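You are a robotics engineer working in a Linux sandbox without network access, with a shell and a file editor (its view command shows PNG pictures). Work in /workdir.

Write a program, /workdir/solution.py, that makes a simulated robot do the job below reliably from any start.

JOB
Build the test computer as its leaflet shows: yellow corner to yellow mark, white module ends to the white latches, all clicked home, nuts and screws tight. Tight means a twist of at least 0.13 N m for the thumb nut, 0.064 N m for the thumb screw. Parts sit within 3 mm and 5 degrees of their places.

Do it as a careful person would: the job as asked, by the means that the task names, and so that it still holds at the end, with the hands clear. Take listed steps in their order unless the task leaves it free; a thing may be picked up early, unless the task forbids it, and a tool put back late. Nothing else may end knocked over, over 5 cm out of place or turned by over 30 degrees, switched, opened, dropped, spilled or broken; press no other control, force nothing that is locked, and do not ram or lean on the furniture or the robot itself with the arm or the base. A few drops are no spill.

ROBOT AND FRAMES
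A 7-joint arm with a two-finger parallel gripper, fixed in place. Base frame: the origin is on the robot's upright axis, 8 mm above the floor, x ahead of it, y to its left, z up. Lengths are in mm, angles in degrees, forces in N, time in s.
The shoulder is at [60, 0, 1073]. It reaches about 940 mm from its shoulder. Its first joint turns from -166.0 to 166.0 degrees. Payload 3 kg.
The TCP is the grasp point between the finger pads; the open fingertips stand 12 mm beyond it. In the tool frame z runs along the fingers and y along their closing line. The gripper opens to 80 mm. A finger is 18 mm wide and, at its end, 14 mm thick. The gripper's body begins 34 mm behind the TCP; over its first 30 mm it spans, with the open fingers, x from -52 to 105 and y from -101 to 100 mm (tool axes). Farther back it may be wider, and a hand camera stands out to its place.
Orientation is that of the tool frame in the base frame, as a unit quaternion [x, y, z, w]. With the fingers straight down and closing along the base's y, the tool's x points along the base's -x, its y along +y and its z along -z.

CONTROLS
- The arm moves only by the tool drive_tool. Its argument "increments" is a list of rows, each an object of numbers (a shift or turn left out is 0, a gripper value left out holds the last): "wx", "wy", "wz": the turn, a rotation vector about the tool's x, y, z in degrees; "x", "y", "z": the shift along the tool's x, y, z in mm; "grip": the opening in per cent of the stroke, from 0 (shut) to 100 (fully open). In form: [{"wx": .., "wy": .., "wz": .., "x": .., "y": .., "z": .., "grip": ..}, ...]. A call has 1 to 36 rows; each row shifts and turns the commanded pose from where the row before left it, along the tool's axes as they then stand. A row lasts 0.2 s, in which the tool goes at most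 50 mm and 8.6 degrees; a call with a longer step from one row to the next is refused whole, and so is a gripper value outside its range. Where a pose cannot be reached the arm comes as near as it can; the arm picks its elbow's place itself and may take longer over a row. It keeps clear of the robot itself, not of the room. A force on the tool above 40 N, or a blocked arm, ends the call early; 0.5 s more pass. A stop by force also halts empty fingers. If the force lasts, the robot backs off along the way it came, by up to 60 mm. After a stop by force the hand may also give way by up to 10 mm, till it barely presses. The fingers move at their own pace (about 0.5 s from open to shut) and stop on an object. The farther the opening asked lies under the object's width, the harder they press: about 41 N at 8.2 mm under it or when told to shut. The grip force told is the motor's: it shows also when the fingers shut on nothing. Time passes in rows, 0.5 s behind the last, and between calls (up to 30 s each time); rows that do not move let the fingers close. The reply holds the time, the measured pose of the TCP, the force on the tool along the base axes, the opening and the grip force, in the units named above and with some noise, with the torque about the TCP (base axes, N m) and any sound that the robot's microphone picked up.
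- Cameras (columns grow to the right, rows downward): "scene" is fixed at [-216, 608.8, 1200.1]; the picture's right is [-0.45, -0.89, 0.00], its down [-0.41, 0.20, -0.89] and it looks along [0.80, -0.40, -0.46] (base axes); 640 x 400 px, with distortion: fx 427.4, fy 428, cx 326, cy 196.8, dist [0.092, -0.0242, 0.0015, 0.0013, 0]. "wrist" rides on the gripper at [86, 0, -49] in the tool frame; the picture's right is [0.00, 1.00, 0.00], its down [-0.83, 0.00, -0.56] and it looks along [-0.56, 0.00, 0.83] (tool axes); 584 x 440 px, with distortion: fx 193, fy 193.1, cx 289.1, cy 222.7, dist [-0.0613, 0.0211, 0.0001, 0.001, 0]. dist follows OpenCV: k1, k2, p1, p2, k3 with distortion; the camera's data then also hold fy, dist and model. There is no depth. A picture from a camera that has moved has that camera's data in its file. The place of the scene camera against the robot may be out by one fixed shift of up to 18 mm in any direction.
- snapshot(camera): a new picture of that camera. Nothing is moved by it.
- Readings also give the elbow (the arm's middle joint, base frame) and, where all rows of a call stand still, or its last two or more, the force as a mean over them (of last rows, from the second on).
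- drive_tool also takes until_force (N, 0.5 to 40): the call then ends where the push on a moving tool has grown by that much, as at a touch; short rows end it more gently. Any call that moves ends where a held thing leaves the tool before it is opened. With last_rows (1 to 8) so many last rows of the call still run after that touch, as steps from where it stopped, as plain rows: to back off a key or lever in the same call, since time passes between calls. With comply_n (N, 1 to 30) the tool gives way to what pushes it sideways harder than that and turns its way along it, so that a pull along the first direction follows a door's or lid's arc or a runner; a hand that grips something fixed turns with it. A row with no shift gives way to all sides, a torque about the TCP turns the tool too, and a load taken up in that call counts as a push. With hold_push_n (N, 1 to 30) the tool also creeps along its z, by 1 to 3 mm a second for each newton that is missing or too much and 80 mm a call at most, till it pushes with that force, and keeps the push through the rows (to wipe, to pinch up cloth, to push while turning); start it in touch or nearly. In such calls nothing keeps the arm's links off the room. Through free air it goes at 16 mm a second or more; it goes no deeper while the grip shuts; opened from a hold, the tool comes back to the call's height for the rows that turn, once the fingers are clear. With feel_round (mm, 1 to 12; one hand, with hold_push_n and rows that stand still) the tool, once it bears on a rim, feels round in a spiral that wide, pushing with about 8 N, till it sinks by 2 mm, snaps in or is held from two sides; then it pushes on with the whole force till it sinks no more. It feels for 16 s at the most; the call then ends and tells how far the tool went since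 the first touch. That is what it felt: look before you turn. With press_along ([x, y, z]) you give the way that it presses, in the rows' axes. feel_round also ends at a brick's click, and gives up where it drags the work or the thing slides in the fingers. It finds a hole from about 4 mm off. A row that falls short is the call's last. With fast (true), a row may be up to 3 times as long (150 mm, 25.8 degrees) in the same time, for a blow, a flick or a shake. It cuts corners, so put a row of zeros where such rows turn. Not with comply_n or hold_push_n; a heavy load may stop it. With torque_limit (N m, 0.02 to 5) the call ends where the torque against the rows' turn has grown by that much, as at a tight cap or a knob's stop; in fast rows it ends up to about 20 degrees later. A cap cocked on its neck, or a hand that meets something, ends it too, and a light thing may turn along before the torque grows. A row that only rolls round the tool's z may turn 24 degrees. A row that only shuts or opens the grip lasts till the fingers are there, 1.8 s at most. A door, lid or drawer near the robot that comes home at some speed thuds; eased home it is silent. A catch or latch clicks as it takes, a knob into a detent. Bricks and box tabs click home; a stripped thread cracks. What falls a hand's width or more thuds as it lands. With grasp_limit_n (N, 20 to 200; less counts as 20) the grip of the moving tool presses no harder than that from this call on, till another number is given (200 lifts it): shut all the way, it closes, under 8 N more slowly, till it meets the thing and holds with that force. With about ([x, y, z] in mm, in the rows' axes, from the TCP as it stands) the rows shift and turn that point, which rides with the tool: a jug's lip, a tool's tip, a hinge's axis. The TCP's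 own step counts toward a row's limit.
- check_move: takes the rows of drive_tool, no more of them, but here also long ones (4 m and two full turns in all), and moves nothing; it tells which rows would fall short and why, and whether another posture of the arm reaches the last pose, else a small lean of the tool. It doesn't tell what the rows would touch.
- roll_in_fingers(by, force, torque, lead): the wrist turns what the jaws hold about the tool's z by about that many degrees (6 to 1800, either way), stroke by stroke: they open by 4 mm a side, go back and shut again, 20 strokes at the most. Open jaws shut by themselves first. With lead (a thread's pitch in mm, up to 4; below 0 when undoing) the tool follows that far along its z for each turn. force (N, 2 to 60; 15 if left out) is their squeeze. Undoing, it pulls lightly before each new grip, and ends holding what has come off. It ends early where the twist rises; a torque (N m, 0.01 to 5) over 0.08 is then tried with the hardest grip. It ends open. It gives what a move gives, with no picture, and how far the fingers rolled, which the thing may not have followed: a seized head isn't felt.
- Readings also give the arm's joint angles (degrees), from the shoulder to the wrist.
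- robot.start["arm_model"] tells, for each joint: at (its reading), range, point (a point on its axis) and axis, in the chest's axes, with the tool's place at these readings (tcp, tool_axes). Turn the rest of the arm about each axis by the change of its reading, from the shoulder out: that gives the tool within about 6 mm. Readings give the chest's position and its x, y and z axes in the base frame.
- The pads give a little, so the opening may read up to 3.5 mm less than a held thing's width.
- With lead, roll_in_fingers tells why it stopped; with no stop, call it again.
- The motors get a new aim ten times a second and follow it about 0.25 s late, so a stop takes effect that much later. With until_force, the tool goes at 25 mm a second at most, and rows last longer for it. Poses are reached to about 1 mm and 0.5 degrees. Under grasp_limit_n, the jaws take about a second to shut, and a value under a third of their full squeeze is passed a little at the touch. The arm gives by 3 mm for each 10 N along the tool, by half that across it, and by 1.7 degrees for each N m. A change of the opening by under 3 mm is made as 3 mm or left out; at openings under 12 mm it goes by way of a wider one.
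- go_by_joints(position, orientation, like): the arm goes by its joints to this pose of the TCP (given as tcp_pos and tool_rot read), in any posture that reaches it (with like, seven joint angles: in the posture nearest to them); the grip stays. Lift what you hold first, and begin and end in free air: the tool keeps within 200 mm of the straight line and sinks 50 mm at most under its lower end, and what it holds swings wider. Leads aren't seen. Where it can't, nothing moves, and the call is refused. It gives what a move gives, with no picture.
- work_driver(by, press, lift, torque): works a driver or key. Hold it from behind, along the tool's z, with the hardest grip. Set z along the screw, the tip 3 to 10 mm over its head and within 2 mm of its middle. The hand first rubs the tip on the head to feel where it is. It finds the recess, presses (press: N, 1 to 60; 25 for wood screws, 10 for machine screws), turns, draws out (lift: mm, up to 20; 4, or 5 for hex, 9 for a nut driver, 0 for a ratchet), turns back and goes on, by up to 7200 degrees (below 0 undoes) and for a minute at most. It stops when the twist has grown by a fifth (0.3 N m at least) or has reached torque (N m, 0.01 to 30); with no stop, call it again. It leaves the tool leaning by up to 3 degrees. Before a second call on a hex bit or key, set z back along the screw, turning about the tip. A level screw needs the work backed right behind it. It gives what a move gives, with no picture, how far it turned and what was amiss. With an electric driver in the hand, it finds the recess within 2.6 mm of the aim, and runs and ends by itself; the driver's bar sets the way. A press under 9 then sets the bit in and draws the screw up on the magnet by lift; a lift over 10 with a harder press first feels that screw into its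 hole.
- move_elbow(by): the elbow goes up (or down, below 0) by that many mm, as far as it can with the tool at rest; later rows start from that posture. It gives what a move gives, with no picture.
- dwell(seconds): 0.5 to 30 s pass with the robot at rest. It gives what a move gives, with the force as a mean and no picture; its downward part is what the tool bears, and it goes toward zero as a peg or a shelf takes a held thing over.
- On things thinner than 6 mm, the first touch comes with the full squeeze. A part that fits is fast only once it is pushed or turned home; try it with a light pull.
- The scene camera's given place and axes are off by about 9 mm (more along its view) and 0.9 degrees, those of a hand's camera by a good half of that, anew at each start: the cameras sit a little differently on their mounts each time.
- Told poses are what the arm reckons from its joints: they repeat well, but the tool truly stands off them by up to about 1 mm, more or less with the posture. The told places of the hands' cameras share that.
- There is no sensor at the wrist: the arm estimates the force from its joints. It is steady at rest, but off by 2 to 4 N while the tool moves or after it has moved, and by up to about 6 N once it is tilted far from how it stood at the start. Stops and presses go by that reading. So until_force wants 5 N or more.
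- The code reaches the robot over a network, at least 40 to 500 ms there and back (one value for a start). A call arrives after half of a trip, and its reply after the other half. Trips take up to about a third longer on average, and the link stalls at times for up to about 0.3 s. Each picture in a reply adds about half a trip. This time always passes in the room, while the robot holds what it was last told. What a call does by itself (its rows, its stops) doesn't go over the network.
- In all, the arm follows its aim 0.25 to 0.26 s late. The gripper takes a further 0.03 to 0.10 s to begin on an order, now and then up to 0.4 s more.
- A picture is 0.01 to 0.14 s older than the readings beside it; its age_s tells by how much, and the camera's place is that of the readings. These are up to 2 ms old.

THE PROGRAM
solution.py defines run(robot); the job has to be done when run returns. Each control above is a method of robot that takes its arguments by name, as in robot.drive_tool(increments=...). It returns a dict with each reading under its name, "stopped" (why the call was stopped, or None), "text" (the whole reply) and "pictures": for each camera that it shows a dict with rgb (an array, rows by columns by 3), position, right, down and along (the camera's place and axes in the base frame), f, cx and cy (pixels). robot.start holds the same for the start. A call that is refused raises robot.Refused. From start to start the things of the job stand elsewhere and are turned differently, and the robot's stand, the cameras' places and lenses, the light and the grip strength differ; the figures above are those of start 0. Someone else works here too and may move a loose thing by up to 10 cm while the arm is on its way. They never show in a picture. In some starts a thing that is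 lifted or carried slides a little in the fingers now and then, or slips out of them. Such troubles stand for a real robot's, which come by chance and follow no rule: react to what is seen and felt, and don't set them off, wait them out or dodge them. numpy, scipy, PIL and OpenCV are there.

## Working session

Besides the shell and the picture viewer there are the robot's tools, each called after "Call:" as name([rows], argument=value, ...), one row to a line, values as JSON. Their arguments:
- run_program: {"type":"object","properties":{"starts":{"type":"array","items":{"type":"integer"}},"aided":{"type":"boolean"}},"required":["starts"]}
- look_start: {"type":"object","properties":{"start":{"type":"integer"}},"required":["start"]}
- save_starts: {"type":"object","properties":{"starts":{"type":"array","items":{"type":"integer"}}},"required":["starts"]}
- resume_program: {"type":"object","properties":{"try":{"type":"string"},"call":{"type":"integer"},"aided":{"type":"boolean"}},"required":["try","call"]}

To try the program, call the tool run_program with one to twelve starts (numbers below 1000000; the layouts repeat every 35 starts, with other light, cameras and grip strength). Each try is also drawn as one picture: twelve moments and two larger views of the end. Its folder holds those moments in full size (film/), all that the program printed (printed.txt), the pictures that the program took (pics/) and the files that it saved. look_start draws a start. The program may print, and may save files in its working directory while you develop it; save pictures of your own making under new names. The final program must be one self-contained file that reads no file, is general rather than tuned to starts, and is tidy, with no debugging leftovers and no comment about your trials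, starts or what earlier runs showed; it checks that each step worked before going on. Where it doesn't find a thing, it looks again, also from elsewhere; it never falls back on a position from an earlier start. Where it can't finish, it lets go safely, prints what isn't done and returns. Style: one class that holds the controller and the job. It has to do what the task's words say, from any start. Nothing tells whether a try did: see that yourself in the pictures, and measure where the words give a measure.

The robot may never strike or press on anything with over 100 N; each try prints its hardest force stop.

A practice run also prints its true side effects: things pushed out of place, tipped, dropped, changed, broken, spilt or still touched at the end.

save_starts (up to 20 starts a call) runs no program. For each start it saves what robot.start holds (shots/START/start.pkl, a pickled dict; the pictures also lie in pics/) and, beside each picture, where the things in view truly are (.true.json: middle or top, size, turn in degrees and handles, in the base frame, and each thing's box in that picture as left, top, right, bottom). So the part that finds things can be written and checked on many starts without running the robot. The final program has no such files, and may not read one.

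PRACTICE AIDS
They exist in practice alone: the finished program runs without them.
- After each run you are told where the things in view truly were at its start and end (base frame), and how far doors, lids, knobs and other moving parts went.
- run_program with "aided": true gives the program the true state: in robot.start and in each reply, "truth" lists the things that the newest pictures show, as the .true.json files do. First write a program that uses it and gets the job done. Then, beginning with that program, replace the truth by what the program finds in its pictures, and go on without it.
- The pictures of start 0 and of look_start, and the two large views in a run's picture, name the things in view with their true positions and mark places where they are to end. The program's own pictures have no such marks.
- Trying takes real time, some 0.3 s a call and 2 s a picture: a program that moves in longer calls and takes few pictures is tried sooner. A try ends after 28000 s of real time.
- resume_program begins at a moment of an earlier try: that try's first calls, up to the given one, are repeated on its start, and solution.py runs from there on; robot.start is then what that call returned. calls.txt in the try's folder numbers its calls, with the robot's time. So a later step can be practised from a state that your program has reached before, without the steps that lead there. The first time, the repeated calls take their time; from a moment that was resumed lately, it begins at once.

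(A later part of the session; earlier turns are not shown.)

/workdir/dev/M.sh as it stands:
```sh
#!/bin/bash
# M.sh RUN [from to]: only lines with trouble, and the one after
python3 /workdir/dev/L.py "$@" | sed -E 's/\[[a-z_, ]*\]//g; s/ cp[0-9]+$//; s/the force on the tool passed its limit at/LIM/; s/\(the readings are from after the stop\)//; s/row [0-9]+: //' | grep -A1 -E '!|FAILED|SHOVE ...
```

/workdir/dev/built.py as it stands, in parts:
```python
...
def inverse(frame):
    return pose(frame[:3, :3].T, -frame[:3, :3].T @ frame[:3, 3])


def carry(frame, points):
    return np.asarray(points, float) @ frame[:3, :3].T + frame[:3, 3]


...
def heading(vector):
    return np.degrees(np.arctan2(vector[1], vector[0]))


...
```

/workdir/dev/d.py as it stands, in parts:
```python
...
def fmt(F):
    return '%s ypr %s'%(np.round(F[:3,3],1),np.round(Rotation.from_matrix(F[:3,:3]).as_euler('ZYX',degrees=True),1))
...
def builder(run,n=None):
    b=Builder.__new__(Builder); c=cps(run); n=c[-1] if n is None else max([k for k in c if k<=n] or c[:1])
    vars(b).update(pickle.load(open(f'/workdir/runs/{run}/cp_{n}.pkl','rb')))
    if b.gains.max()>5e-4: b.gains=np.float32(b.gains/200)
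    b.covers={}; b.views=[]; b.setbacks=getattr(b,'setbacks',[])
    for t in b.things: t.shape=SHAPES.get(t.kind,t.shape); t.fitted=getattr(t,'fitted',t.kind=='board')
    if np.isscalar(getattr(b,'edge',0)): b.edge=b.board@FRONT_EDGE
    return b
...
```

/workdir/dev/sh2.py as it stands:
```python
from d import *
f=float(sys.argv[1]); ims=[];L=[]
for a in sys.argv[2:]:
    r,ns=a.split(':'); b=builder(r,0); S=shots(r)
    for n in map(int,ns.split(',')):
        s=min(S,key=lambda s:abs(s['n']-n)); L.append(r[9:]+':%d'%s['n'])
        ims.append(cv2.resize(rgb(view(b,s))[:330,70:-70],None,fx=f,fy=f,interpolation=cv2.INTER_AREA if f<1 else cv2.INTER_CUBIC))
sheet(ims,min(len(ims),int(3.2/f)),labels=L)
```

View /workdir/runs/036_start50/film.png

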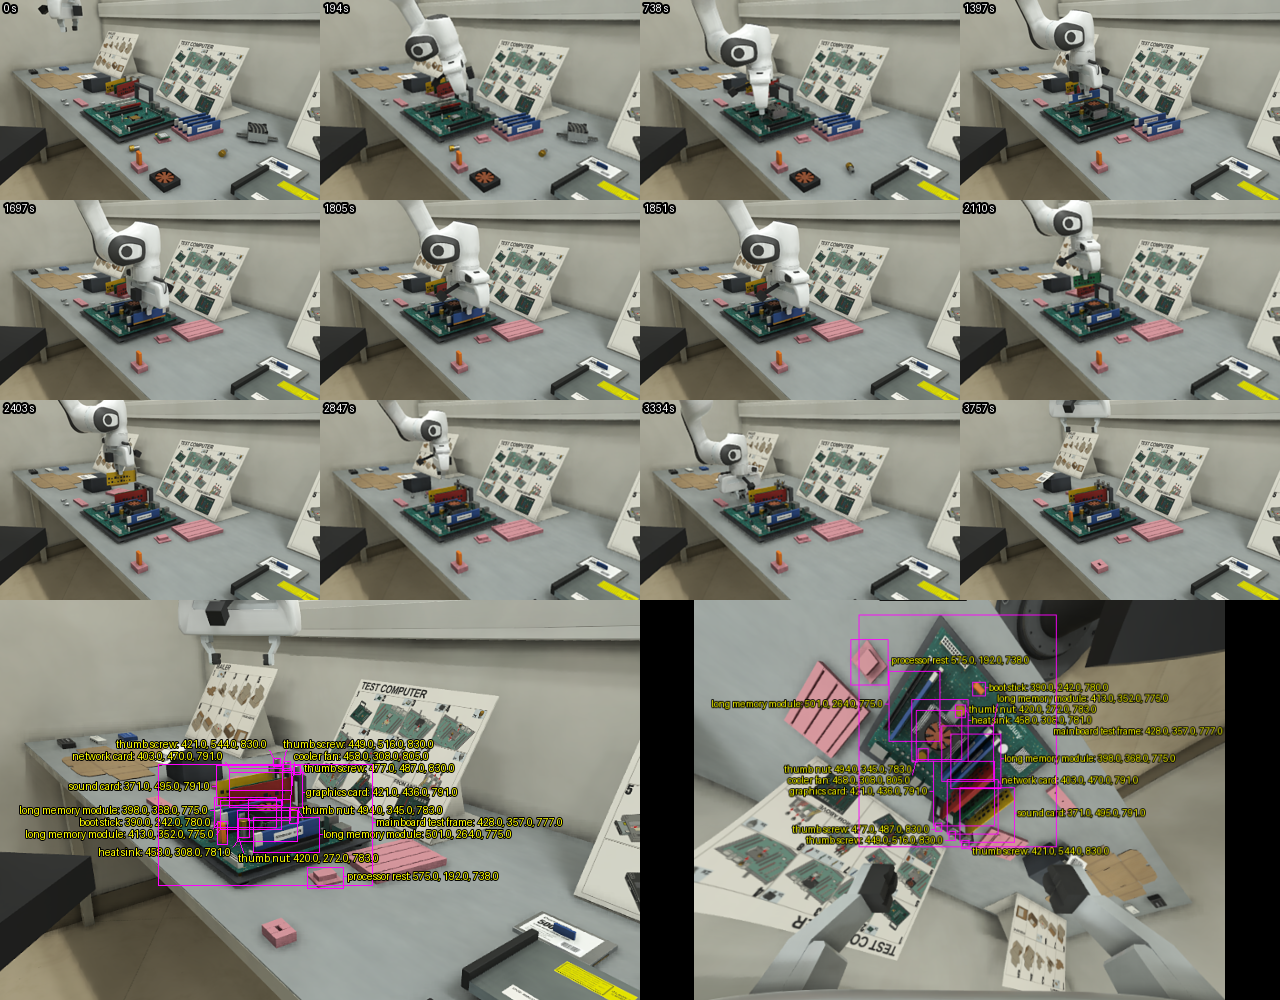

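```bash
cd /workdir/dev; export OMP_NUM_THREADS=1 OPENBLAS_NUM_THREADS=1; sed -n '1,94p' ../src/c_models.py; cat > t52.py <<'E'
from d import *
b=builder('036_start50',1636)
for t in b.things:
    if t.frame is not None and not t.fitted: print(t.kind, round(t.merit,2), fmt(inverse(b.board)@t.frame))
for p in ([154.4, 590.2, 795.8],[214.9, 609.6, 779.2],[227.5, 568.5, 758.5]): print(carry(inverse(b.board),p))
E
python3 t52.py; python3 sh2.py 1 036_start50:1628,1631,1634
```

```text
from b_vision import *  # DEV
# ---------------------------------------------------------------- the kit

# The board's frame: origin in the middle of its top face, y toward the screw rail, z up.
BENCH = -21.6
SOCKET = (55.0, -5.0, 4.0)
SINK_SEAT = (55.0, -5.0, 8.4)
FAN_SEAT = (55.0, -5.0, 44.4)
STUDS = [(55.0, -57.0), (55.0, 47.0)]
STUD_TOP = 28.7
MODULE_SLOTS = [(x, -5.0, 3.0) for x in (-7.0, 117.0, -29.0, 139.0)]
CARD_SLOTS = {"sound card": (-138.0, 45.0, 3.0), "network card": (-98.0, 45.0, 3.0),
              "graphics card": (-58.0, 45.0, 3.0)}
SCREW_HOLES = [(x, 135.0) for x in (-138.0, -98.0, -58.0)]
RACK_SLOTS = {"sound card": (-45.0, 0.0, 6.0), "network card": (0.0, 0.0, 6.0), "graphics card": (45.0, 0.0, 6.0)}
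RAIL_TOP = 70.5
PORT = (55.0, -100.0, 3.0)


def corners(middle, inner, leg, z):
    """Four black angles round a rectangle with the half widths inner."""
    solids = []
    for signs in itertools.product((-1, 1), repeat=2):
        near, far, end = (np.array(middle[:2]) + np.multiply(signs, np.add(inner, k)) for k in (0, 2.4, -leg))
        solids += [block((near[0], far[0]), (end[1], far[1]), z, "black"),
                   block((end[0], far[0]), (near[1], far[1]), z, "black")]
    return solids


def board_shape():
    solids = [block(329.8, (-131.8, 149.7), (BENCH, -10.7), "black"), block(305, 244, (-1.6, 0), "teal"),
              block(about(SOCKET[0], 44.1), about(SOCKET[1], 44.1), (0, 0.4), "white"),
              block(about(SOCKET[0], 30), about(SOCKET[1], 30), (2.8, 3.2), "yellow"),
              block(about(PORT[0], 16.2), about(PORT[1], 8.6), (0, 14.1), "metal"),
              block((88, 140), (-116.1, -105.8), (0, 11.4), "white"), rod(-62, -62, 20, (0, 3.2), "metal"),
              block((-128.7, -87.8), (-92, -52), (0, 8.6), "metal"), block((5, 102), (79, 86), (0, 8), "any", False),
              block((-160, -36), (126.1, 143.9), (58.5, RAIL_TOP), "black")]
    solids += corners(SOCKET, (19.3, 19.3), 7, (0.4, 5.5))
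    solids += [block(about(x, 8), (126.1, 143.9), (-10.7, 58.5), "black") for x in (-156, -40)]
    solids += [rod(x, y, 4.2, (RAIL_TOP, RAIL_TOP + 0.05), "any") for x, y in SCREW_HOLES]
    solids += [block(x, (98, 122), (0, top), "metal") for x, top in (
        ((0, 16), 27.3), ((22, 40), 29.3), ((48, 78), 12.4), ((86, 102), 27.3), ((110, 140), 15.4))]
    for name, (x, y, _) in CARD_SLOTS.items():
        solids.append(block(about(x, 8.8), about(y, 94.8), (0, 9.9), "red" if name == "graphics card" else "white"))
    for x, y, _ in MODULE_SLOTS:
        solids += [block(about(x, 8.4), about(y, 143.6), (0, 9.7), "black"),
                   block(about(x, 7), (-81.9, -76.8), (0, 12.8), "white")]
    for x, y in STUDS:
        solids += [rod(x, y, 9, (0, 11.1), "metal"), rod(x, y, 4.8, (11.1, STUD_TOP), "metal")]
    return make_shape(solids, 4)


def card_shape(paint, end, top, *extras):
    """Origin in the middle of the gold edge, y toward the bracket, z up."""
    return make_shape([block(1.6, (end, 77), (7, top), paint), block(1.7, 84, (0, 7), "yellow"),
                       block(17.8, (77, 78.5), (9, 69), "metal"), block(17.8, (78.5, 98.3), (67.5, 69), "metal"),
                       rod(0, 89.8, 6, (69, 69.05), "any"), block((-7.8, -0.8), (60.6, 77), (21.5, 39), "metal"), *extras])


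def sink_shape():
    solids = [block(78, 56, (5.5, 36), "fins"), block(21.5, 124, (4, 6.4), "fins"),
              block(36, 36, (0, 5.5), "metal", False)]
    solids += [rod(0, y, 6, (6.4, 6.45), "black") for y in (-52, 52)]
    return make_shape(solids + corners((0, 0), (30.4, 25.4), 7, (36, 41)))


SHAPES = {
    "board": board_shape(),
    "processor": make_shape([block(37.5, 37.5, (0, 1.1), "green"), block(32.5, 32.5, (1.1, 4.2), "white")] + [
        block((-18.8, -18.8 + side), (-18.8, -8.8 - side), (1.3, 4.4), "yellow", False) for side in (2, 5, 8)], 2),
    "heat sink": sink_shape(),
    "thumb nut": make_shape([rod(0, 0, 11.8, (0, 16.2), "metal"), rod(0, 0, 17.7, (16.2, 30), "yellow")], 1.5),
    "cooler fan": make_shape([block(60, 50, (0, 15.3), "black"), rod(0, 0, 44, (15.3, 15.6), "copper")]),
    "memory module": make_shape([block(6, (-52.5, 66.3), (7, 38), "blue"), block(6, (-66.3, -52.5), (7, 15), "blue"),
                                 block(6.3, (-66.4, -52.5), (15, 38), "white"), block(1.4, 133, (0, 7), "any", False)]),
    "sound card": card_shape("yellow", -58, 59),
    "network card": card_shape("green", -48, 52.9),
    "graphics card": card_shape("red", -70, 63, block((-12.8, -0.8), (-61.5, 51.6), (14.3, 56.8), "red")),
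    "thumb screw": make_shape([rod(0, 0, 3.2, (0, 7.3), "nickel"), rod(0, 0, 6.4, (7.3, 13.2), "nickel"),
                               rod(0, 0, 13.8, (13.2, 25), "nickel")], 1.2),
    "boot stick": make_shape([block(17.1, 8.2, (12, 44.4), "orange"), block(12, 4.5, (0, 12), "metal")], 2),
    "processor stand": make_shape([block(44, 44, (0, 3.3), "pink"), block(22, 22, (3.3, 13), "pink")]),
    "stick stand": make_shape([block(40, 30, (0, 14), "pink")]),
    "module tray": make_shape([block(104, 145, (0, 12.8), "pink")], 4),
    "card rack": make_shape([block(135.2, 96.2, (0, 12.8), "pink"), block((33, 40.6), 80, (12.8, 19), "pink")] + [
        block(about(x, 2.7), 85.6, (12.8, 12.85), "any") for x, _, _ in RACK_SLOTS.values()], 4),
    "screw stand": make_shape([block(107.5, 29.8, (0, 10.8), "pink")] + [
        rod(x, 0, 3.8, (10.8, 10.85), "any") for x in (-38, 0, 38)]),
    "label feeder": make_shape([block(119, (-49.5, 59), (0, 73.2), "black"), block(90, (-83.3, -8), (74.8, 75.4), "white")], 6),
    "leaflet": make_shape([block(420, (0, 1.4), (0, 297), "white"), block(410, (1.4, 90), (5, 290), "any", False)], 10),
    "bench": make_shape([block((x, x + 200), (0, 700), (-0.5, 0), "any") for x in range(-600, 600, 200)], 8),
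    "backdrop": make_shape([block(1800, (0, 100), (0, 300), "any", False)], 25),
    "flanks": make_shape([block((side * 490, side * 1100), (0, 100), (0, 300), "any", False) for side in (-1, 1)], 25),
    "other work": make_shape([block(x, y, (0, top), "any", False) for x, y, top in (
pedestal 0.0 [  -6.4 -504.9  320.2] ypr [45.2  0.  -0. ]
flanks 0.0 [  0.  250.  -21.6] ypr [ -0.    0.  -26.8]
other work 0.0 [  0.   -0.  -21.6] ypr [0. 0. 0.]
leaflet 0.0 [ 25.3 249.5 -21.4] ypr [ -4.5  -0.  -26.8]
screw stand 1.47 [-290.2  -80.1  -21.9] ypr [-180.    0.    0.]
card rack 1.33 [-301.6  135.5  -22.4] ypr [16.1  0.  -0. ]
thumb screw 1.21 [-304.7    5.1   -4.8] ypr [ 25.1  65.  179.9]
thumb screw 1.69 [-242.6   12.8   -0.8] ypr [ 127.2   67.8 -178.4]
module tray 0.0 [244.2 129.8 -22.2] ypr [-8.4 -0.  -0. ]
stick stand 0.0 [ 313.6 -151.5  -22. ] ypr [176.   0.   0.]
boot stick 0.0 [ 313.6 -151.5  -17. ] ypr [176.   0.   0.]
processor stand 0.0 [220.8  -3.5 -22.7] ypr [-12.7  -0.   -0. ]
[-358.99  -22.57   42.65]
[-330.15   34.03   26.01]
[-292.1    14.01    5.33]
```

View /workdir/v/a.png

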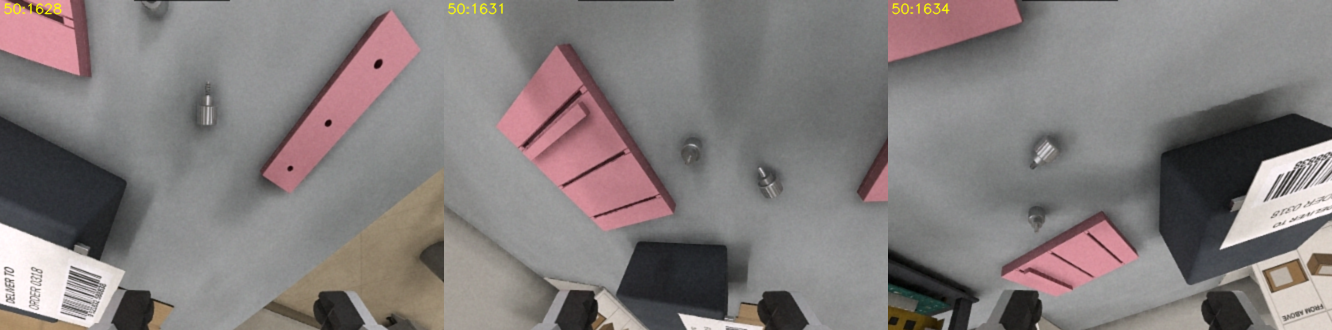

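```bash
cd /workdir/dev; export OMP_NUM_THREADS=1 OPENBLAS_NUM_THREADS=1; python3 L.py 036_start50 0 150 | head -1 | cut -c1-400; cat > t52.py <<'E'
from d import *
import os
seen={}
for d in sorted(glob.glob('/workdir/runs/03[456]_start*')):
    run=d.split('/')[-1]; b=builder(run,0)
    t=[t for t in b.things if t.kind=='label feeder'][0]
    F=None if t.frame is None else inverse(b.board)@t.frame
    print(run[9:],round(t.merit,2),None if F is None else (np.round(F[:2,3]),round(heading(F[:,0]))),[x.kind for x in b.things if x.frame is None],end='; ')
E
python3 t52.py; cat ../src/b_vision.py | sed -n '1,135p'
```

```text
25:scene 0.56 [ 5.6 -11. -5.6] ypr [ 0.3 -0.5 -0.2] 70:label@-470,134,-22 115:label@-470,126,-22 124:card@-302,136,-22 124:STOCK [('label fee', 0.0)] 133:cpu3.57@221,-3,-9 FIT68(0,0,11;0,0,180)->55,-5 h4.67 c36.1/37.5
36 1.36 (array([-470.,   76.]), 0) []; 37 1.3 (array([-470.,   75.]), 0) []; 38 0.94 (array([-470.,   77.]), 0) []; 39 0.99 (array([-470.,   77.]), 0) []; 40 1.17 (array([-470.,   76.]), 0) []; 42 1.26 (array([-470.,   76.]), 0) []; 44 1.5 (array([-470.,   77.]), 0) []; 56 1.14 (array([-470.,   76.]), 0) []; 105 1.28 (array([-470.,   75.]), 0) []; 45 0.88 (array([-470.,   75.]), 0) []; 49 1.27 (array([-470.,   76.]), 0) []; 52 1.22 (array([-470.,   77.]), 0) ['heat sink']; 58 1.09 (array([-470.,   76.]), 0) []; 60 1.53 (array([-470.,   76.]), 0) []; 62 1.09 (array([-470.,   76.]), 0) []; 65 1.15 (array([-470.,   75.]), 0) []; 74 2.12 (array([-471.,   76.]), 0) ['heat sink']; 46 1.61 (array([-470.,   77.]), 0) []; 47 1.83 (array([-470.,   76.]), 0) []; 48 1.5 (array([-470.,   77.]), 0) []; 50 0.0 None ['label feeder']; 51 1.77 (array([-470.,   76.]), 0) []; 53 1.81 (array([-470.,   77.]), 0) []; 54 0.86 (array([-470.,   76.]), 0) []; 55 1.44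 (array([-470.,   76.]), 0) []; 57 0.88 (array([-470.,   77.]), 0) []; 59 1.04 (array([-470.,   76.]), 0) []; from a_geom import *  # DEV
# ---------------------------------------------------------------- colours

# Hue range in degrees and saturation range of each paint, after white balance.
HUES = {"teal": (152, 190, 0.30, 1.2), "green": (80, 154, 0.15, 1.2), "yellow": (33, 62, 0.42, 1.2),
        "red": (-9, 13, 0.48, 1.2), "orange": (14, 32, 0.56, 1.2), "copper": (9, 29, 0.40, 0.85),
        "blue": (208, 240, 0.35, 1.2), "pink": (-28, 4, 0.17, 0.52)}
PAINTS = list(HUES) + ["nickel", "white", "black", "metal", "fins", "any"]
BEYOND = len(PAINTS)


def ramp(values, edge, width):
    """From 0 to 1 as the values pass an edge; from 1 to 0 if the width is negative."""
    return np.minimum(np.maximum(values * (1 / width) + (0.5 - edge / width), 0), 1)


def colours(view, pixels):
    """Hue, saturation, lightness and local contrast at these pixels; the bench's lightness is about 0.55."""
    return tones(sample(view.image, pixels), view.gains)


def tones(values, gains):
    out = np.empty((4,) + values.shape[:-1], np.float32)
    if values.size:
        balanced = (values[..., :3] * gains + 0.02).astype(np.float32).reshape(1, -1, 3)
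        out[:3] = cv2.cvtColor(balanced, cv2.COLOR_RGB2HSV)[0].T.reshape(out[:3].shape)
        out[3] = values[..., 3] / 20000
    return out


def likeness(colour, paint):
    """From 0 to 1, how much colours look like a paint."""
    hue, strength, light, _ = colour
    if paint in HUES:
        low, high, weakest, strongest = HUES[paint]
        off = np.abs(hue - (low + high) / 2 % 360)
        return (ramp(np.minimum(off, 360 - off), (high - low) / 2, -8) * ramp(strength, weakest, 0.14)
                * ramp(strength, strongest, -0.14) * ramp(light * strength, 0.03, 0.03))
    if paint == "nickel":
        return ramp(strength, 0.26, -0.16) * ramp(light, 0.17, 0.14)
    if paint == "white":
        return ramp(strength, 0.3, -0.2) * ramp(light, 0.33, 0.25)
    if paint == "black":
        return ramp(light, 0.42, -0.2) * ramp(light * strength, 0.1, -0.08)
    if paint in ("metal", "fins"):
        return 0.4 + 0.6 * ramp(strength, 0.3, -0.25)
    return np.full_like(hue, 0.8)


def showing(colour, paint):
    """Like likeness, but the smooth grey of the bench does not pass for metal, nor bench or board for any paint."""
    _, strength, light, contrast = colour
    like = likeness(colour, paint)
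    if paint == "nickel":
        like *= ramp(contrast, 0.018, 0.024)
    if paint in ("metal", "fins", "any"):
        odd = 0.55 * ramp(light, 0.42, -0.1) if paint == "fins" else ramp(strength, 0.22, 0.1)
        like *= np.maximum(np.maximum(ramp(contrast, 0.035, 0.04), ramp(light, 0.8, 0.15)), odd)
    if paint == "any":
        like *= 1 - np.maximum(likeness(colour, "teal"), likeness(colour, "black"))
    return like


def evidence(colour, paint):
    """From -1 to 1, whether colours are those of a part with that paint; about 0 where it is dark."""
    like = showing(colour, paint)
    if paint in HUES:
        like = np.maximum(like, 0.42 * ramp(colour[2], 0.24, -0.12))
    return (2 * like - 1) * (paint != "any")


# ---------------------------------------------------------------- shapes

def block(x, y, z, paint, edges=True):
    """A box from its ranges along the axes; a single number is a width about zero."""
    low, high = np.array([(-s / 2, s / 2) if np.isscalar(s) else sorted(s) for s in (x, y, z)], float).T
    return Record(low=low, high=high, paint=PAINTS.index(paint), round=False, edges=edges)


def rod(x, y, diameter, z, paint, edges=True):
    """A cylinder along z."""
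    solid = block(about(x, diameter), about(y, diameter), z, paint, edges)
    solid.round = True
    return solid


def about(middle, width):
    return middle - width / 2, middle + width / 2


def make_shape(solids, spacing=2.5):
    """Gathers solids into arrays, with sample points along their edges."""
    shape = Record(solids=solids, spacing=spacing, **{name: np.array([getattr(solid, name) for solid in solids])
                                                      for name in ("low", "high", "paint", "round")})
    rows = []
    for index, solid in enumerate(solids):
        size = solid.high - solid.low
        counts = np.clip(size / spacing, 1, 24).astype(int)
        shares = [(np.arange(count) + 0.5) / count for count in counts]
        if solid.edges and solid.round:
            for angle in np.linspace(0, 2 * np.pi, max(8, 3 * counts[0]), endpoint=False):
                cos, sin = np.cos(angle), np.sin(angle)
                rows += [(index, 0.5 + cos / 2, 0.5 + sin / 2, end, -sin, cos, 0, 0) for end in (0, 1)]
            rows += [(index, 0.5, 0.5, share, 0, 0, 1, side)
                     for share in shares[2] for side in (-1, 1) if size[2] > 1.5]
        elif solid.edges:
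            for axis, first, second in itertools.product(np.flatnonzero(size > 1.5), (0, 1), (0, 1)):
                rows += [(index, *np.roll([share, first, second], axis), *np.eye(3)[axis], 0)
                         for share in shares[axis]]
    rows = np.array(rows).reshape(-1, 8)
    shape.owner, shape.share, shape.tangent, shape.flank = (
        rows[:, 0].astype(int), rows[:, 1:4], rows[:, 4:7], rows[:, 7])
    shape.middle = (shape.low.min(0) + shape.high.max(0)) / 2
    shape.size = shape.high.max(0) - shape.low.min(0)
    return shape


def cast(shape, eye, ways, grow=0.0):
    """Rays from one point in the shape's frame: distance, solid and face axis of their first hits."""
    middle, half = (shape.low + shape.high) / 2 - eye, (shape.high - shape.low) / 2 + grow
    solid, ray = np.nonzero((middle @ ways.T) ** 2 > (norm(middle) ** 2 - norm(half) ** 2)[:, None])
    way, middle, half = ways.T[:, ray] + 1e-9, middle.T[:, solid], half.T[:, solid]
    centre, span = middle / way, half / np.abs(way)
    curved = np.flatnonzero(shape.round[solid])
    if len(curved):
        (dx, dy), (x, y) = way[:2, curved], middle[:2, curved]
        flat = dx * dx + dy * dy
        inside = half[0, curved] ** 2 * flat - (x * dy - y * dx) ** 2
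        centre[:2, curved] = (x * dx + y * dy) / flat
        span[:2, curved] = np.copysign(np.sqrt(np.abs(inside)), inside) / flat
    enter, leave = centre - span, centre + span
    distance = np.maximum(np.maximum(enter[0], enter[1]), enter[2])
    hits = np.flatnonzero((distance < np.minimum(np.minimum(leave[0], leave[1]), leave[2])) & (distance > 0))
    hits = hits[np.argsort(-distance[hits], kind="stable")]
    first, which, face = np.full(len(ways), 1e6), np.full(len(ways), -1), np.full(len(ways), -1)
```

```bash
cd /workdir; for r in 51 53 54 55 57; do echo "== $r"; W=250 dev/M.sh 036_start$r | sed -E 's/ ypr \[[^]]*\]//' | head -30; done
```

```text
== 51
24:scene 0.55 [-3.7 0.1 -0.1] 60:STOCK  69:cpu3.17@225,-110,-9 FIT68(0,0,11;-90,0,180)->55,-5 h2.75 c36.3/37.5 <thud> 80:! TEST DROP 
90:cpu0.23@196,-59,-21 109:cpu2.89@188,-78,-20 109:FAILED the cpu cannot be reached 118:mod1.11@254,124,-16 FIT30(0,0,42;-90,0,180)->-7,-5 h6.16 c5.5/6 130:! TEST DROP 
140:mod1.28@279,124,-16 149:mod1.08@227,123,-16 158:mod2.03@201,122,-16 167:mod0.04@-8,-10,-17 185:mod0.0@251,123,-16 230:mod0.05@13,-10,8 239:mod0.26@30,41,-1 239:SHOVE mod 99 [-23. -40.] 53 [315.9 178.5 16.3]
254:mod3.31@187,118,-16 263:mod2.44@188,118,-16 FIT30(0,0,42;90,0,180)->-7,-5 h4.41 c5.5/6 <snap> 289:p0e(0.2,0.0,-0.0) I4.48(-0.1,-0.3,0.1)z0.5
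358:mod0.36@215,145,-22 376:mod1.44@215,129,-22 FIT30(0,0,42;90,0,180)->-29,-5 h3.76 c5.7/6 384:SLID9.4,9.4,-0.2 387:! TEST DROP 
397:mod0.85@232,136,-19 406:mod1.13@214,128,-22 FIT30(0,0,42;90,0,180)->-29,-5 h2.93 c5.7/6 414:SLID9.0,9.0,-0.0 418:ERR-7.7,-10.6,0.2 422:ERR-8.4,-10.1,0.3 430:p0e(0.0,-0.3,6.7) 433:SLID-7.9,-9.3,0.2 437:ERR-7.2,-9.4,1.5 446:p0e(0.1,-2.3,6.5) 449:SL
513:mod1.24@331,-107,-18 522:mod1.21@332,-107,-18 MOVE159(-10,0,19;90,0,90)->288,-174 h1.97 c36.9/38 530:ERR-13.0,-3.2,-0.8 533:ERR-13.2,3.2,-1.1
683:mod0.0@289,-173,-18 702:mod0.0@300,-168,-18 711:mod0.0@263,-184,-18 747:FAILED the mod was not found 756:gfx1.64@-245,65,-16 FIT31(-6,0,53;-90,0,180)->-58,45 h1.25 c13.8/13.5 <snap> 782:p0e(-0.5,0.1,-0.2) I2.05(-0.1,0.0,-0.3)z-0.0
803:snd2.38@-408,158,-17 MOVE459(11,20,30;-75,0,90)->299,-150 h2.51 c57.9/59.0 814:! TEST DROP 
824:net4.92@-234,-146,-18 MOVE434(9,20,26;90,-0,-90)->209,-156 825:SHORT 16 row 14 (joint 7 at its end (1 is at the shoulder); short by 4.0 mm and 6.0 degrees; another p 827:SHORT 5 row 4 (row 4: joint 7 at its end (1 is at the shoulder); short by 41
1154:screw1.65@-307,-22,-15 MOVE190(-8,-2,12;104,0,90)->-212,180 h1.56 c23.9/25.0 <thud> 1166:! TEST DROP 
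1177:screw0.67@-144,92,10 1186:screw0.65@-96,154,8 1195:screw0.78@-25,256,-11 1213:screw0.41@-180,270,-14 1222:screw1.85@-423,-33,-14 1231:screw1.34@-424,-35,-15 MOVE172(-9,0,21;180,64,180)->-198,-30 h1.22 c12.7/13.8
== 53
103:sink3.34@399,189,-22 MOVE128(-1,0,30;0,-15,180)->391,120 h2.52 c56.0/56 112:! the held thing left the tool
122:sink3.14@400,191,-22 MOVE141(-3,0,31;180,30,180)->391,120 c56.0/56 133:! TEST DROP 
145:sink2.7@399,185,-22 154:sink3.1@399,185,-22 MOVE128(1,0,30;0,15,180)->391,120 h2.58 c56.0/56 165:ERR0.4,-0.7,1.9
228:nut1.94@221,-180,-13 MOVE144(-7,0,26;180,64,180)->300,-150 h0.0 232:! the nut is not where it was 
244:nut1.99@288,23,-13 MOVE199(-4,0,23;0,90,0)->286,-11 h1.28 c16.4/17.6
396:nut1.06@151,-163,-14 405:nut2.07@151,-163,-14 MOVE195(-4,0,15;90,0,90)->292,-123 h2.48 c29.5/30.0 <thud> 416:! TEST DROP 
426:nut1.53@160,-156,-14 436:nut1.66@160,-156,-14 MOVE190(-4,0,15;-90,-0,-90)->292,-123 h2.5 c29.5/30.0 448:ERR0.3,-0.1,1.8
T r T r I1.97(-0.8,-0.1,-0.1)z-0.9 621:fan1.67@388,-102,-22 FIT65(0,0,15;180,0,180)->54,-5 h1.64 c49.2/50 632:! TEST DROP 
I1.94(0.0,0.1,-0.2)z-0.8 652:fan1.58@390,-101,-22 661:fan1.71@390,-102,-22 FIT65(0,0,15;180,0,180)->54,-5 h1.93 c49.2/50 <snap> 684:p1e(0.2,0.2,0.2) I1.43(-0.0,0.1,-0.3)z-0.9
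753:mod1.35@287,146,-16 FIT30(0,0,42;-90,0,180)->117,-5 h4.67 c5.4/6 759:! the held thing left the tool
769:mod1.13@235,147,-16 FIT31(0,0,42;-90,0,180)->117,-5 h4.52 c5.4/6 <thud> 780:! TEST DROP 
790:mod1.76@209,147,-16 FIT31(0,0,42;-90,0,180)->117,-5 h4.03 c5.4/6 <snap> 816:p0e(-0.1,0.3,-0.0) I2.88(-0.3,-0.5,0.1)z-0.7
904:mod1.24@155,110,-1 904:FAILED the mod cannot be reached 913:gfx1.49@-259,84,-16 FIT33(-6,0,53;-90,0,180)->-58,45 h1.08 c13.8/13.5 <snap> 939:p0e(-0.2,0.4,-0.5) I2.04(-0.0,0.3,-0.6)z-1.2
961:net1.69@-303,77,-16 FIT74(0,0,49;-90,0,180)->-98,45 h1.22 c1.3/1.6 969:ERR0.7,0.5,1.8 971:! the held thing left the tool
981:net3.92@-308,69,-8 990:net3.99@-308,69,-8 MOVE497(15,78,16;180,83,-0)->-403,-162 h4.58 c0.6/1.5 1001:SLID-0.1,0.1,0.1
1019:snd2.15@-180,70,-20 MOVE530(9,92,68;105,0,-90)->239,-150 h1.02 c1.1/1.5 1032:! the held thing left the tool
1042:net4.42@-403,-161,-18 FIT140(0,0,54;-90,0,180)->-98,45 c1.1/1.6 1067:p0e(-0.1,-0.9,5.0) 1070:SLID0.2,0.9,1.2 <snap> 1084:p0e(-0.2,0.3,-0.0) I2.66(-0.5,-0.1,0.1)z-1.2
1414:stick1.35@216,-51,-17 FIT35(0,0,40;180,0,180)->55,-100 h2.08 c8.2/8.4 1425:! TEST DROP 
1435:stick1.99@150,-175,-18 1444:stick1.85@150,-175,-18 1444:SHOVE stick 38 [-46. 0.] 29 [ 187.1 -160.6 -3.6]
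1459:stick0.28@111,-176,-18 1477:stick1.66@107,-179,-17 1477:SHOVE stick 38 [-46. 0.] 64 [ 161.8 -159.1 -1. ]
1493:stick1.76@62,-179,-17 1493:SHOVE stick 39 [-46. 0.] 60 [ 118.7 -159. -1.4]
1509:stick1.94@21,-180,-18 1509:SHOVE stick 39 [-46. 0.] 75 [ 85.1 -159.3 0.1]
1527:stick1.71@-20,-181,-18 1527:SHOVE stick 48 [-46. 0.] 67 [ 39.9 -159. 0.3]
1543:stick1.71@-61,-182,-18 1543:FAILED the stick cannot be reached 1544:SHORT 10 row 4, 5, 6, 7, 8, 9, 10 (joint 5, 6 at its end (1 is at the shoulder); short by 7.0 mm and 2. 1546:END [, , , , [('mod', (139.0, -5.0, 3.0))], , , [('stick', (55.0, -1
== 54
106:sink1.89@462,2,-22 FIT42(0,0,31;180,0,180)->55,-5 h1.37 c55.7/56 114:ERR-0.0,2.0,0.5 117:! TEST DROP 
127:sink0.12@60,3,-16 145:sink0.0@466,-0,-20 154:sink0.0@466,-1,-19 190:FAILED the sink was not found 199:mod1.1@318,130,-16 FIT30(0,0,42;-90,0,180)->-7,-5 h4.12 c5.5/6 <snap> 225:p0e(-0.2,0.5,-1.0) I3.37(-0.0,0.0,0.0)z-0.2
246:mod1.44@240,131,-16 FIT31(0,0,42;-90,0,180)->117,-5 h3.94 c5.5/6 273:p0e(-2.6,0.6,2.2) 292:p0e(-2.5,-0.5,1.8) 293:! LIM 40 N 
304:mod1.04@266,130,-16 313:mod0.95@292,130,-16 322:mod2.63@117,-5,5 FIT30(0,0,42;-90,0,180)->117,-5 h4.25 c5.5/6 333:ERR-2.2,-0.4,0.4 352:p0e(-0.0,1.7,4.2) <snap> 370:p0e(0.1,0.4,-1.3) I2.94(-0.1,0.3,-0.2)z-0.3
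532:snd1.92@-328,103,-8 MOVE484(7,34,30;-75,0,90)->449,-149 h2.17 c58.3/59.0 539:! the held thing left the tool
549:net4.71@-161,-133,-9 MOVE475(12,20,26;-60,0,90)->449,-155 h4.46 c51.9/52.9 560:! TEST DROP 
571:snd1.9@-328,101,-8 MOVE500(9,32,30;90,-0,-90)->449,-149 h1.74 c58.0/59.0
653:net0.13@-311,80,-19 671:net0.13@-356,108,-19 680:net0.36@-357,108,-18 716:FAILED the net was not found 725:screw1.21@-407,-40,-16 MOVE229(-9,0,17;180,-42,0)->-289,-145 h1.42 c12.8/13.8
760:screw1.51@-219,-40,-15 MOVE169(-8,0,17;0,76,0)->-366,-126 h1.35 c12.5/13.8 768:ERR-1.7,-0.4,-0.3
842:screw1.04@-367,-125,-15 FIT67(-9,0,21;180,46,180)->-98,135 h1.33 c12.5/13.5 887:! LIM 40 N  <thud>
900:screw1.39@-375,-19,2 909:screw1.27@-375,-18,3 MOVE306(-9,0,9;0,45,0)->-367,-142 h3.62 c12.2/13.8
998:screw1.19@-202,39,-15 FIT149(-9,0,21;180,46,180)->-98,135 h1.82 c12.5/13.5 1014:ERR-1.7,0.4,0.2 1084:SLID-1.7,2.4,-0.9 1088:ERR-2.0,2.8,-0.8 1163:ERR-1.4,3.3,-1.6 1166:ERR-1.8,3.3,-1.7 1240:! the screw did not go home 
1256:screw1.18@-352,-31,-16 1265:screw1.09@-352,-31,-15 MOVE162(-8,0,17;180,-76,0)->-358,-31 h1.34 c12.5/13.8
1293:screw1.13@-358,-30,-15 FIT119(-9,0,21;180,46,180)->-98,135 h1.83 c12.5/13.5 1377:SLID-2.3,3.7,0.1 1380:ERR-2.9,3.3,0.3 1455:ERR-2.7,4.2,-0.1 1458:ERR-3.0,4.4,-0.7 1466:p74e(0.6,-0.3,5.0) <thud> R:'the jaws are shut, and hold nothing', 'fingers r
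1503:screw1.19@-362,-138,-15 1513:screw1.23@-138,192,-15 1522:screw1.04@-138,192,-17 1522:SHOVE screw 39 [ 44. -12.] 37 [-402.3 -162.8 -3. ]
1537:screw1.11@-138,191,-15 1546:screw1.16@-336,-161,-16 FIT65(-9,0,22;0,-41,180)->-98,135 c12.8/13.5 1614:p28e(3.4,1.7,11.8) 1619:! the force on the tool changed by as much as was asked
1630:screw0.98@-138,192,-15 1639:screw1.02@-98,85,25 1648:screw1.02@-123,173,-1 1658:screw1.33@-139,191,-15 1658:FAILED the screw cannot be reached 1667:stick1.37@330,-139,-17 FIT30(0,0,40;180,0,180)->55,-100 h3.56 c8.4/8.4 <snap> 1692:p2e(0.5,0.4,1.
1706:END [, , , , , [('net', (-98.0, 45.0, 3.0))], [('screw', (-98.0, 135.0, 64.7)), ('screw', (-58.0, 13
== 55
122:sink2.53@411,180,-22 MOVE445(17,0,34;0,15,167)->465,30 h2.18 c57.6/56 130:ERR-2.2,-1.7,-2.2 133:! TEST DROP 
143:sink2.29@423,128,-22 152:sink2.42@423,128,-22 MOVE138(-1,0,30;0,-15,180)->465,30 h2.45 c56.1/56
225:nut1.77@395,37,-13 MOVE207(-6,0,24;180,76,180)->360,-150 h1.39 c16.7/17.6 <thud, thud> 236:! TEST DROP 
246:nut0.02@385,-69,-12 264:nut1.48@403,50,-13 MOVE181(-4,0,23;0,90,0)->379,56 h1.77 c16.5/17.6
T T I1.76(0.8,-0.3,0.1)z-0.1 603:fan1.65@358,-58,-22 FIT65(0,0,15;90,0,180)->55,-5 h1.89 c59.4/60 614:! TEST DROP 
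I1.9(-0.1,-0.2,0.1)z-0.2 633:fan0.11@75,-8,-16 651:fan0.88@168,-22,-4 MOVE173(2,0,18;180,-45,180)->315,-75 h0.41 c49.5/50
I1.89(0.2,0.0,-0.3)z-0.3 688:fan1.06@315,-74,-22 FIT65(0,0,15;-90,0,180)->55,-6 h1.5 c59.4/60 714:p1e(0.4,-0.3,-0.5) 731:p1e(0.3,0.4,-1.1) 742:! LIM 40 N 
I1.18(0.8,0.2,-0.2)z-0.0 762:fan0.67@55,-5,44 FIT102(0,0,15;0,0,180)->56,-5 h1.29 c49.3/50 788:p1e(0.2,0.2,-2.2) 805:p1e(-0.5,0.2,-1.8) 823:! the fan did not click 
I1.1(0.2,-0.0,-0.2)z0.1 842:fan0.66@55,-6,44 FIT101(0,0,15;0,0,180)->56,-5 h1.3 c49.5/50 869:p1e(0.1,0.4,-1.3) 885:p1e(0.2,0.5,-1.3) 903:! the fan did not click 
I1.09(-0.1,0.2,0.1)z0.3 922:fan0.68@56,-5,44 FIT102(0,0,15;180,0,180)->56,-5 h0.54 c49.5/50 948:p1e(0.8,0.2,-1.1) 950:SLID0.6,-0.1,-0.1 965:p1e(0.4,-0.1,-1.1) 984:! the fan did not click 
I1.14(0.2,0.1,-0.2)z0.3 1003:fan0.68@56,-5,44 FIT99(0,0,15;90,0,180)->56,-5 h0.95 c59.4/60 1030:p1e(0.4,0.5,-0.2) 1046:p1e(0.2,-0.1,-0.1) 1065:! the fan did not click 
I0.99(0.0,-0.0,0.2)z0.5 1084:fan0.67@56,-5,44 FIT103(0,0,15;0,0,180)->56,-5 h1.19 c49.5/50 1109:p1e(0.8,0.0,-1.3) 1125:p1e(0.3,0.1,-1.5) 1144:! the fan did not click 
I1.06(-0.1,0.1,-0.3)z0.2 1163:fan0.65@56,-6,44 FIT100(0,0,15;180,0,180)->56,-5 h0.53 c49.5/50 1190:p1e(0.5,0.2,-1.2) 1192:SLID0.3,0.4,-1.5 1207:p1e(-0.3,-0.1,-1.2) 1226:! the fan did not click 
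I1.08(-0.2,-0.1,0.1)z0.5 1245:fan0.69@55,-5,44 FIT109(0,0,15;0,0,180)->56,-5 h1.26 c49.5/50 1271:p1e(0.1,0.2,-1.3) 1288:p1e(-0.2,0.8,-1.4) 1307:! the fan did not click 
I1.05(-0.1,0.2,-0.2)z0.4 1326:fan0.69@56,-4,44 FIT95(0,0,15;-90,0,180)->56,-5 h1.08 c59.4/60 1350:p1e(0.5,0.0,0.1) 1367:p1e(0.1,-0.0,-0.1) 1385:! the fan did not click 
I1.01(0.1,0.0,0.1)z0.5 1483:fan0.66@56,-5,44 FIT99(0,0,15;90,0,180)->56,-4 h1.05 c59.4/60 1508:p1e(0.3,1.1,0.2) 1524:p1e(-0.1,0.4,-0.0) 1540:! LIM 40 N 
I0.99(0.3,-0.0,-0.2)z0.4 1560:fan0.68@56,-4,44 FIT105(0,0,15;90,0,180)->56,-4 h0.95 c59.4/60 1585:p1e(0.1,0.7,-0.3) 1605:p3e(-0.6,0.2,0.0) 1623:! the fan did not click 
I1.03(0.0,0.3,0.0)z0.6 1642:fan0.69@56,-4,44 FIT103(0,0,15;-90,0,180)->56,-4 h1.02 c59.4/60 1670:p2e(0.6,-0.4,-0.0) 1689:p2e(0.2,0.1,-0.4) 1708:! the fan did not click 
I1.07(0.2,-0.0,-0.1)z0.6 1727:fan0.69@56,-4,44 FIT97(0,0,15;-90,0,180)->56,-4 h1.08 c59.4/60 1755:p2e(0.6,-0.2,0.0) 1771:p1e(0.3,-0.3,-0.3) 1790:! LIM 40 N 
1792:FAILED too many tries; last mishap: stopped in LIM 40 N (the read 1801:mod1.06@266,57,-16 FIT72(0,0,42;-90,0,180)->-7,-5 h5.61 c5.5/6 <snap> 1828:p0e(0.5,-0.0,-0.8) I4.18(-0.5,0.2,-0.2)z0.5
1849:mod1.15@240,56,-16 FIT101(0,0,42;-90,0,180)->117,-5 h5.9 c5.5/6 <thud> 1860:! TEST DROP 
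1870:mod3.7@157,6,-3 1879:mod3.79@158,6,-3 1888:mod1.11@292,57,-16 FIT101(0,0,42;-90,0,180)->117,-5 h6.11 c5.5/6 <snap> 1915:p0e(0.8,-0.6,-2.1) I3.07(-0.4,-0.3,-0.1)z0.5
1993:mod3.97@159,5,-4 1993:FAILED the mod cannot be reached 2002:gfx1.52@-191,20,4 MOVE286(9,20,32;-90,0,90)->-371,-159 h2.53 c62.5/63.0 <thud> 2013:! TEST DROP 
2023:snd1.36@-335,65,-16 FIT30(0,0,55;-90,0,180)->-138,45 h0.9 c1.5/1.6 2034:! TEST DROP 
2044:snd1.78@-303,87,-7 2053:snd1.51@-303,87,-7 MOVE501(-16,78,54;0,-75,180)->-449,-150 h1.7 c0.9/1.5
2383:screw1.37@-350,-149,-15 FIT105(-9,0,21;180,46,180)->-98,135 h1.96 c12.8/13.5 <thud> 2395:! TEST DROP 
2405:screw1.76@-198,162,3 2414:screw1.46@-198,162,3 MOVE313(-9,0,9;0,35,0)->-402,-124 h2.86 c12.1/13.8
2607:stick1.43@265,-130,-17 FIT34(0,0,40;180,0,180)->55,-100 h1.65 c8.4/8.4 2618:! TEST DROP 
2628:stick0.01@142,-100,42 2646:stick1.5@376,-106,-13 2655:stick1.35@376,-106,-13 MOVE193(-5,0,28;0,90,0)->365,-115 h1.5 c8.4/8.4
== 57
21:scene 0.53 [-7.7 -6.8 -4.5] 66:card@-302,68,-22 66:STOCK [('label fee', (0.9))] 75:cpu3.16@244,-111,-9 FIT69(0,0,11;-90,0,180)->55,-5 h2.31 c36.4/37.5 <thud> 86:! TEST DROP 
96:cpu0.02@61,-11,-0 114:cpu0.02@-91,-161,0 159:cpu0.16@-183,47,-3 159:FAILED the cpu was not found 169:mod1.24@278,80,-16 FIT30(0,0,42;-90,0,180)->-7,-5 h5.99 c5.7/6 180:ERR-0.3,-0.2,-1.7 202:p0e(-0.2,0.9,-0.2) 205:SLID-0.1,-0.5,-0.4 <snap> 219:p0e(
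240:mod1.07@252,81,-16 FIT30(0,0,42;-90,0,180)->117,-5 h6.17 c5.5/6 <snap> 266:p0e(0.3,0.7,-1.2) I3.64(-0.2,-0.1,-0.2)z1.6
287:mod0.95@226,81,-16 FIT30(0,0,42;-90,0,180)->-29,-5 h6.08 c5.7/6 295:ERR-0.3,0.5,-1.8 298:! TEST DROP 
308:mod1.58@200,82,-16 FIT30(0,0,42;-90,0,180)->-29,-5 h5.42 c5.7/6 319:! TEST DROP 
329:mod0.07@-29,-12,-17 347:mod0.79@226,95,-17 FIT31(0,0,42;90,0,180)->-29,-5 h4.08 c5.7/6 355:ERR8.1,11.0,-1.2 360:ERR-7.2,-12.1,-1.4 364:SLID-7.6,-11.4,4.1 374:p0e(-0.1,-0.5,7.8) 377:ERR-7.8,-11.7,0.9 381:SLID-7.4,-11.9,4.5 390:p0e(0.4,-1.4,11.7) 3
457:mod0.01@144,63,-17 475:mod0.0@225,95,-16 484:mod0.01@257,73,-18 493:mod0.19@300,92,-18 503:mod0.01@283,77,-18 548:mod2.47@-450,-104,-22 FIT30(0,0,42;90,0,180)->-29,-5 h3.56 c5.5/6 557:ERR1.8,-13.4,-1.6 561:ERR-7.5,-11.4,-0.8 565:SLID-7.8,-11.1,3.
696:mod3.65@-460,-96,-18 MOVE279(-10,0,19;-90,-0,-90)->168,-174 h4.15 c36.9/38 705:ERR0.7,-1.2,-1.8
855:snd1.19@-344,54,-16 FIT30(0,0,55;-90,0,180)->-138,45 h1.1 c1.6/1.6 863:ERR-0.3,-0.2,-1.9 <thud> 866:! TEST DROP 
876:net1.14@-313,95,-16 FIT41(0,0,49;-90,0,180)->-98,45 h0.88 c1.3/1.6 884:ERR-6.3,-21.2,-1.5 888:ERR12.2,17.8,-1.0 892:ERR12.2,17.2,-1.1 903:p0e(-0.0,-3.2,4.5) 906:SLID12.3,17.6,0.6 910:ERR11.7,17.4,-0.9 922:p0e(-0.1,-3.2,5.3) 925:SLID11.6,17.5,0.7 
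993:gfx1.67@-260,82,-16 FIT30(-6,0,53;-90,0,180)->-58,45 h1.43 c14.0/13.5 1001:ERR0.3,-0.4,-1.8 <snap> 1019:p0e(0.1,0.2,0.2) I1.73(0.3,0.6,-0.4)z1.1
1079:snd0.05@-143,46,-16 1097:snd0.0@-258,82,50 1106:snd0.0@-258,83,50 1152:net4.18@-222,-162,-18 FIT269(0,2,56;-90,-15,180)->-98,45 1154:! the arm was blocked (arm near the robots body)
1200:net3.83@-222,-162,-18 FIT329(0,2,56;-90,-15,180)->-98,45 c1.3/1.6 1208:SLID3.2,-0.9,-0.3 1216:ERR-1.2,-0.7,-2.2 1228:p0e(-0.2,-2.3,3.0) 1231:SLID0.1,0.3,-0.9 <snap> 1246:p0e(-0.6,0.4,-0.6) I2.18(-0.2,0.4,0.2)z1.1
1294:FAILED the snd was not found 1303:screw0.41@-158,164,4 1321:screw0.57@-92,272,-15 1330:screw0.64@237,-91,4 MOVE516(-9,0,9;0,35,0)->-402,-124 h0.47 c0.0/13.8 1336:! the screw was not gripped 
1347:screw1.38@-228,-12,-15 1356:screw1.38@-228,-12,-15 MOVE189(-6,0,12;90,0,90)->-213,199 h2.12 c24.2/25.0
1384:screw1.23@-211,197,-15 FIT66(-9,0,21;180,46,180)->-138,135 h1.61 c12.7/13.5 1474:! the held thing left the tool
1485:screw0.47@-159,179,-16 1504:screw0.57@-65,268,9 1513:screw0.29@-247,30,-15 1522:screw0.13@255,-99,17 1531:screw0.52@160,-78,27 1540:screw0.26@190,1,-14 1585:screw0.3@189,3,-16 1595:screw0.61@249,-97,-15 1595:SHOVE screw 195 [ 12. -44.] 76 [ 280.
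1610:screw1.42@-257,-37,-15 MOVE152(-8,0,21;180,76,180)->-312,-33 h1.57 c12.7/13.8 1618:ERR0.3,0.5,-1.7 1621:ERR0.2,0.5,-1.7
1639:screw1.55@-313,-28,-15 FIT85(-9,0,21;180,46,180)->-138,135 h1.86 c12.7/13.5 1651:! the force on the tool changed by as much as was asked
1668:screw2.02@-121,-94,13 1677:screw1.18@-139,4,24 1686:screw0.6@-138,4,25 1704:screw1.36@-122,-93,18 1713:screw0.8@-121,-93,18 MOVE200(-8,0,17;180,-76,0)->-198,-131 h0.9 c0.0/13.8 1719:! the screw was not gripped 
1730:screw0.48@195,-199,-14 1749:screw0.16@298,2,-15 1758:screw0.24@-247,30,-15 1767:screw0.72@209,249,3 1776:screw0.93@-121,-93,18 MOVE202(-8,0,17;0,76,0)->-198,-136 h2.01 c0.0/13.8 1782:! the screw was not gripped 
1794:screw0.0@None 1812:screw0.29@-247,30,-15 1821:screw0.0@None 1830:screw0.64@167,250,-15 1839:screw0.0@None 1848:screw0.31@-100,269,-14 1893:screw0.59@-217,-139,4 1902:screw0.87@54,261,3 1912:screw0.56@24,260,-15 1921:screw0.45@24,260,-15 1930:scr
2084:screw0.43@-217,-138,4 2093:screw0.51@14,260,-15 2102:screw0.36@82,256,-15 2111:screw0.4@24,260,-15 2156:screw0.55@-217,-138,4 2165:screw0.46@134,252,-15 2174:screw0.01@-553,-33,-15 2183:screw0.47@-217,-139,5 2193:screw0.43@135,252,-15 2202:screw
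2310:screw0.59@-217,-139,6 2319:screw0.45@25,260,-15 2328:screw0.56@86,255,-15 2338:screw0.29@-100,269,-14 2383:screw0.5@252,-97,4 2392:screw0.51@-218,-138,5 2401:screw0.45@106,255,-16 2411:screw0.32@-129,271,-15 2420:screw0.45@252,-98,4 2429:screw0.
2518:screw0.41@-217,-137,4 2564:screw0.65@269,-106,-15 MOVE454(-9,-2,13;117,-16,82)->291,-141 h0.89 2568:! the force on the tool changed by as much as was asked
2579:screw0.52@-218,-138,5 2588:screw0.37@82,256,-15 2597:screw0.3@-103,269,-14 2606:screw0.0@-554,-28,-14 2651:screw0.52@-217,-138,5 2661:screw0.38@29,260,-15 2670:screw0.43@25,260,-15 2679:screw0.58@-108,263,-14 2688:screw0.9@278,-112,-15 MOVE348(-
2706:screw0.44@-217,-138,5 2715:screw0.4@29,260,-15 2725:screw0.45@26,260,-15 2734:screw0.44@-161,175,-14 2779:screw0.5@-217,-139,4 2788:screw0.61@84,256,-16 2788:SHOVE screw 256 [ 44. -12.] 63 [ 39.4 262.9 25. ]
2805:screw0.45@113,254,-16 2823:screw0.56@88,256,-16 2832:screw0.48@-218,-138,4 2842:screw0.58@86,256,-15 2851:screw0.39@112,254,-14 2896:screw0.63@-217,-138,5 MOVE229(-9,0,9;0,45,0)->-214,-151 h1.68 c12.7/13.8 2907:SLID0.6,-0.1,1.9
2925:screw1.36@-236,-147,-15 FIT106(-9,0,21;180,46,180)->-138,135 h1.6 c12.7/13.5 2937:! the force on the tool changed by as much as was asked
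2954:screw1.66@-217,-136,-15 2963:screw1.56@-217,-136,-15 MOVE146(-6,0,19;0,90,0)->-213,-146 h1.46 c12.7/13.8
```

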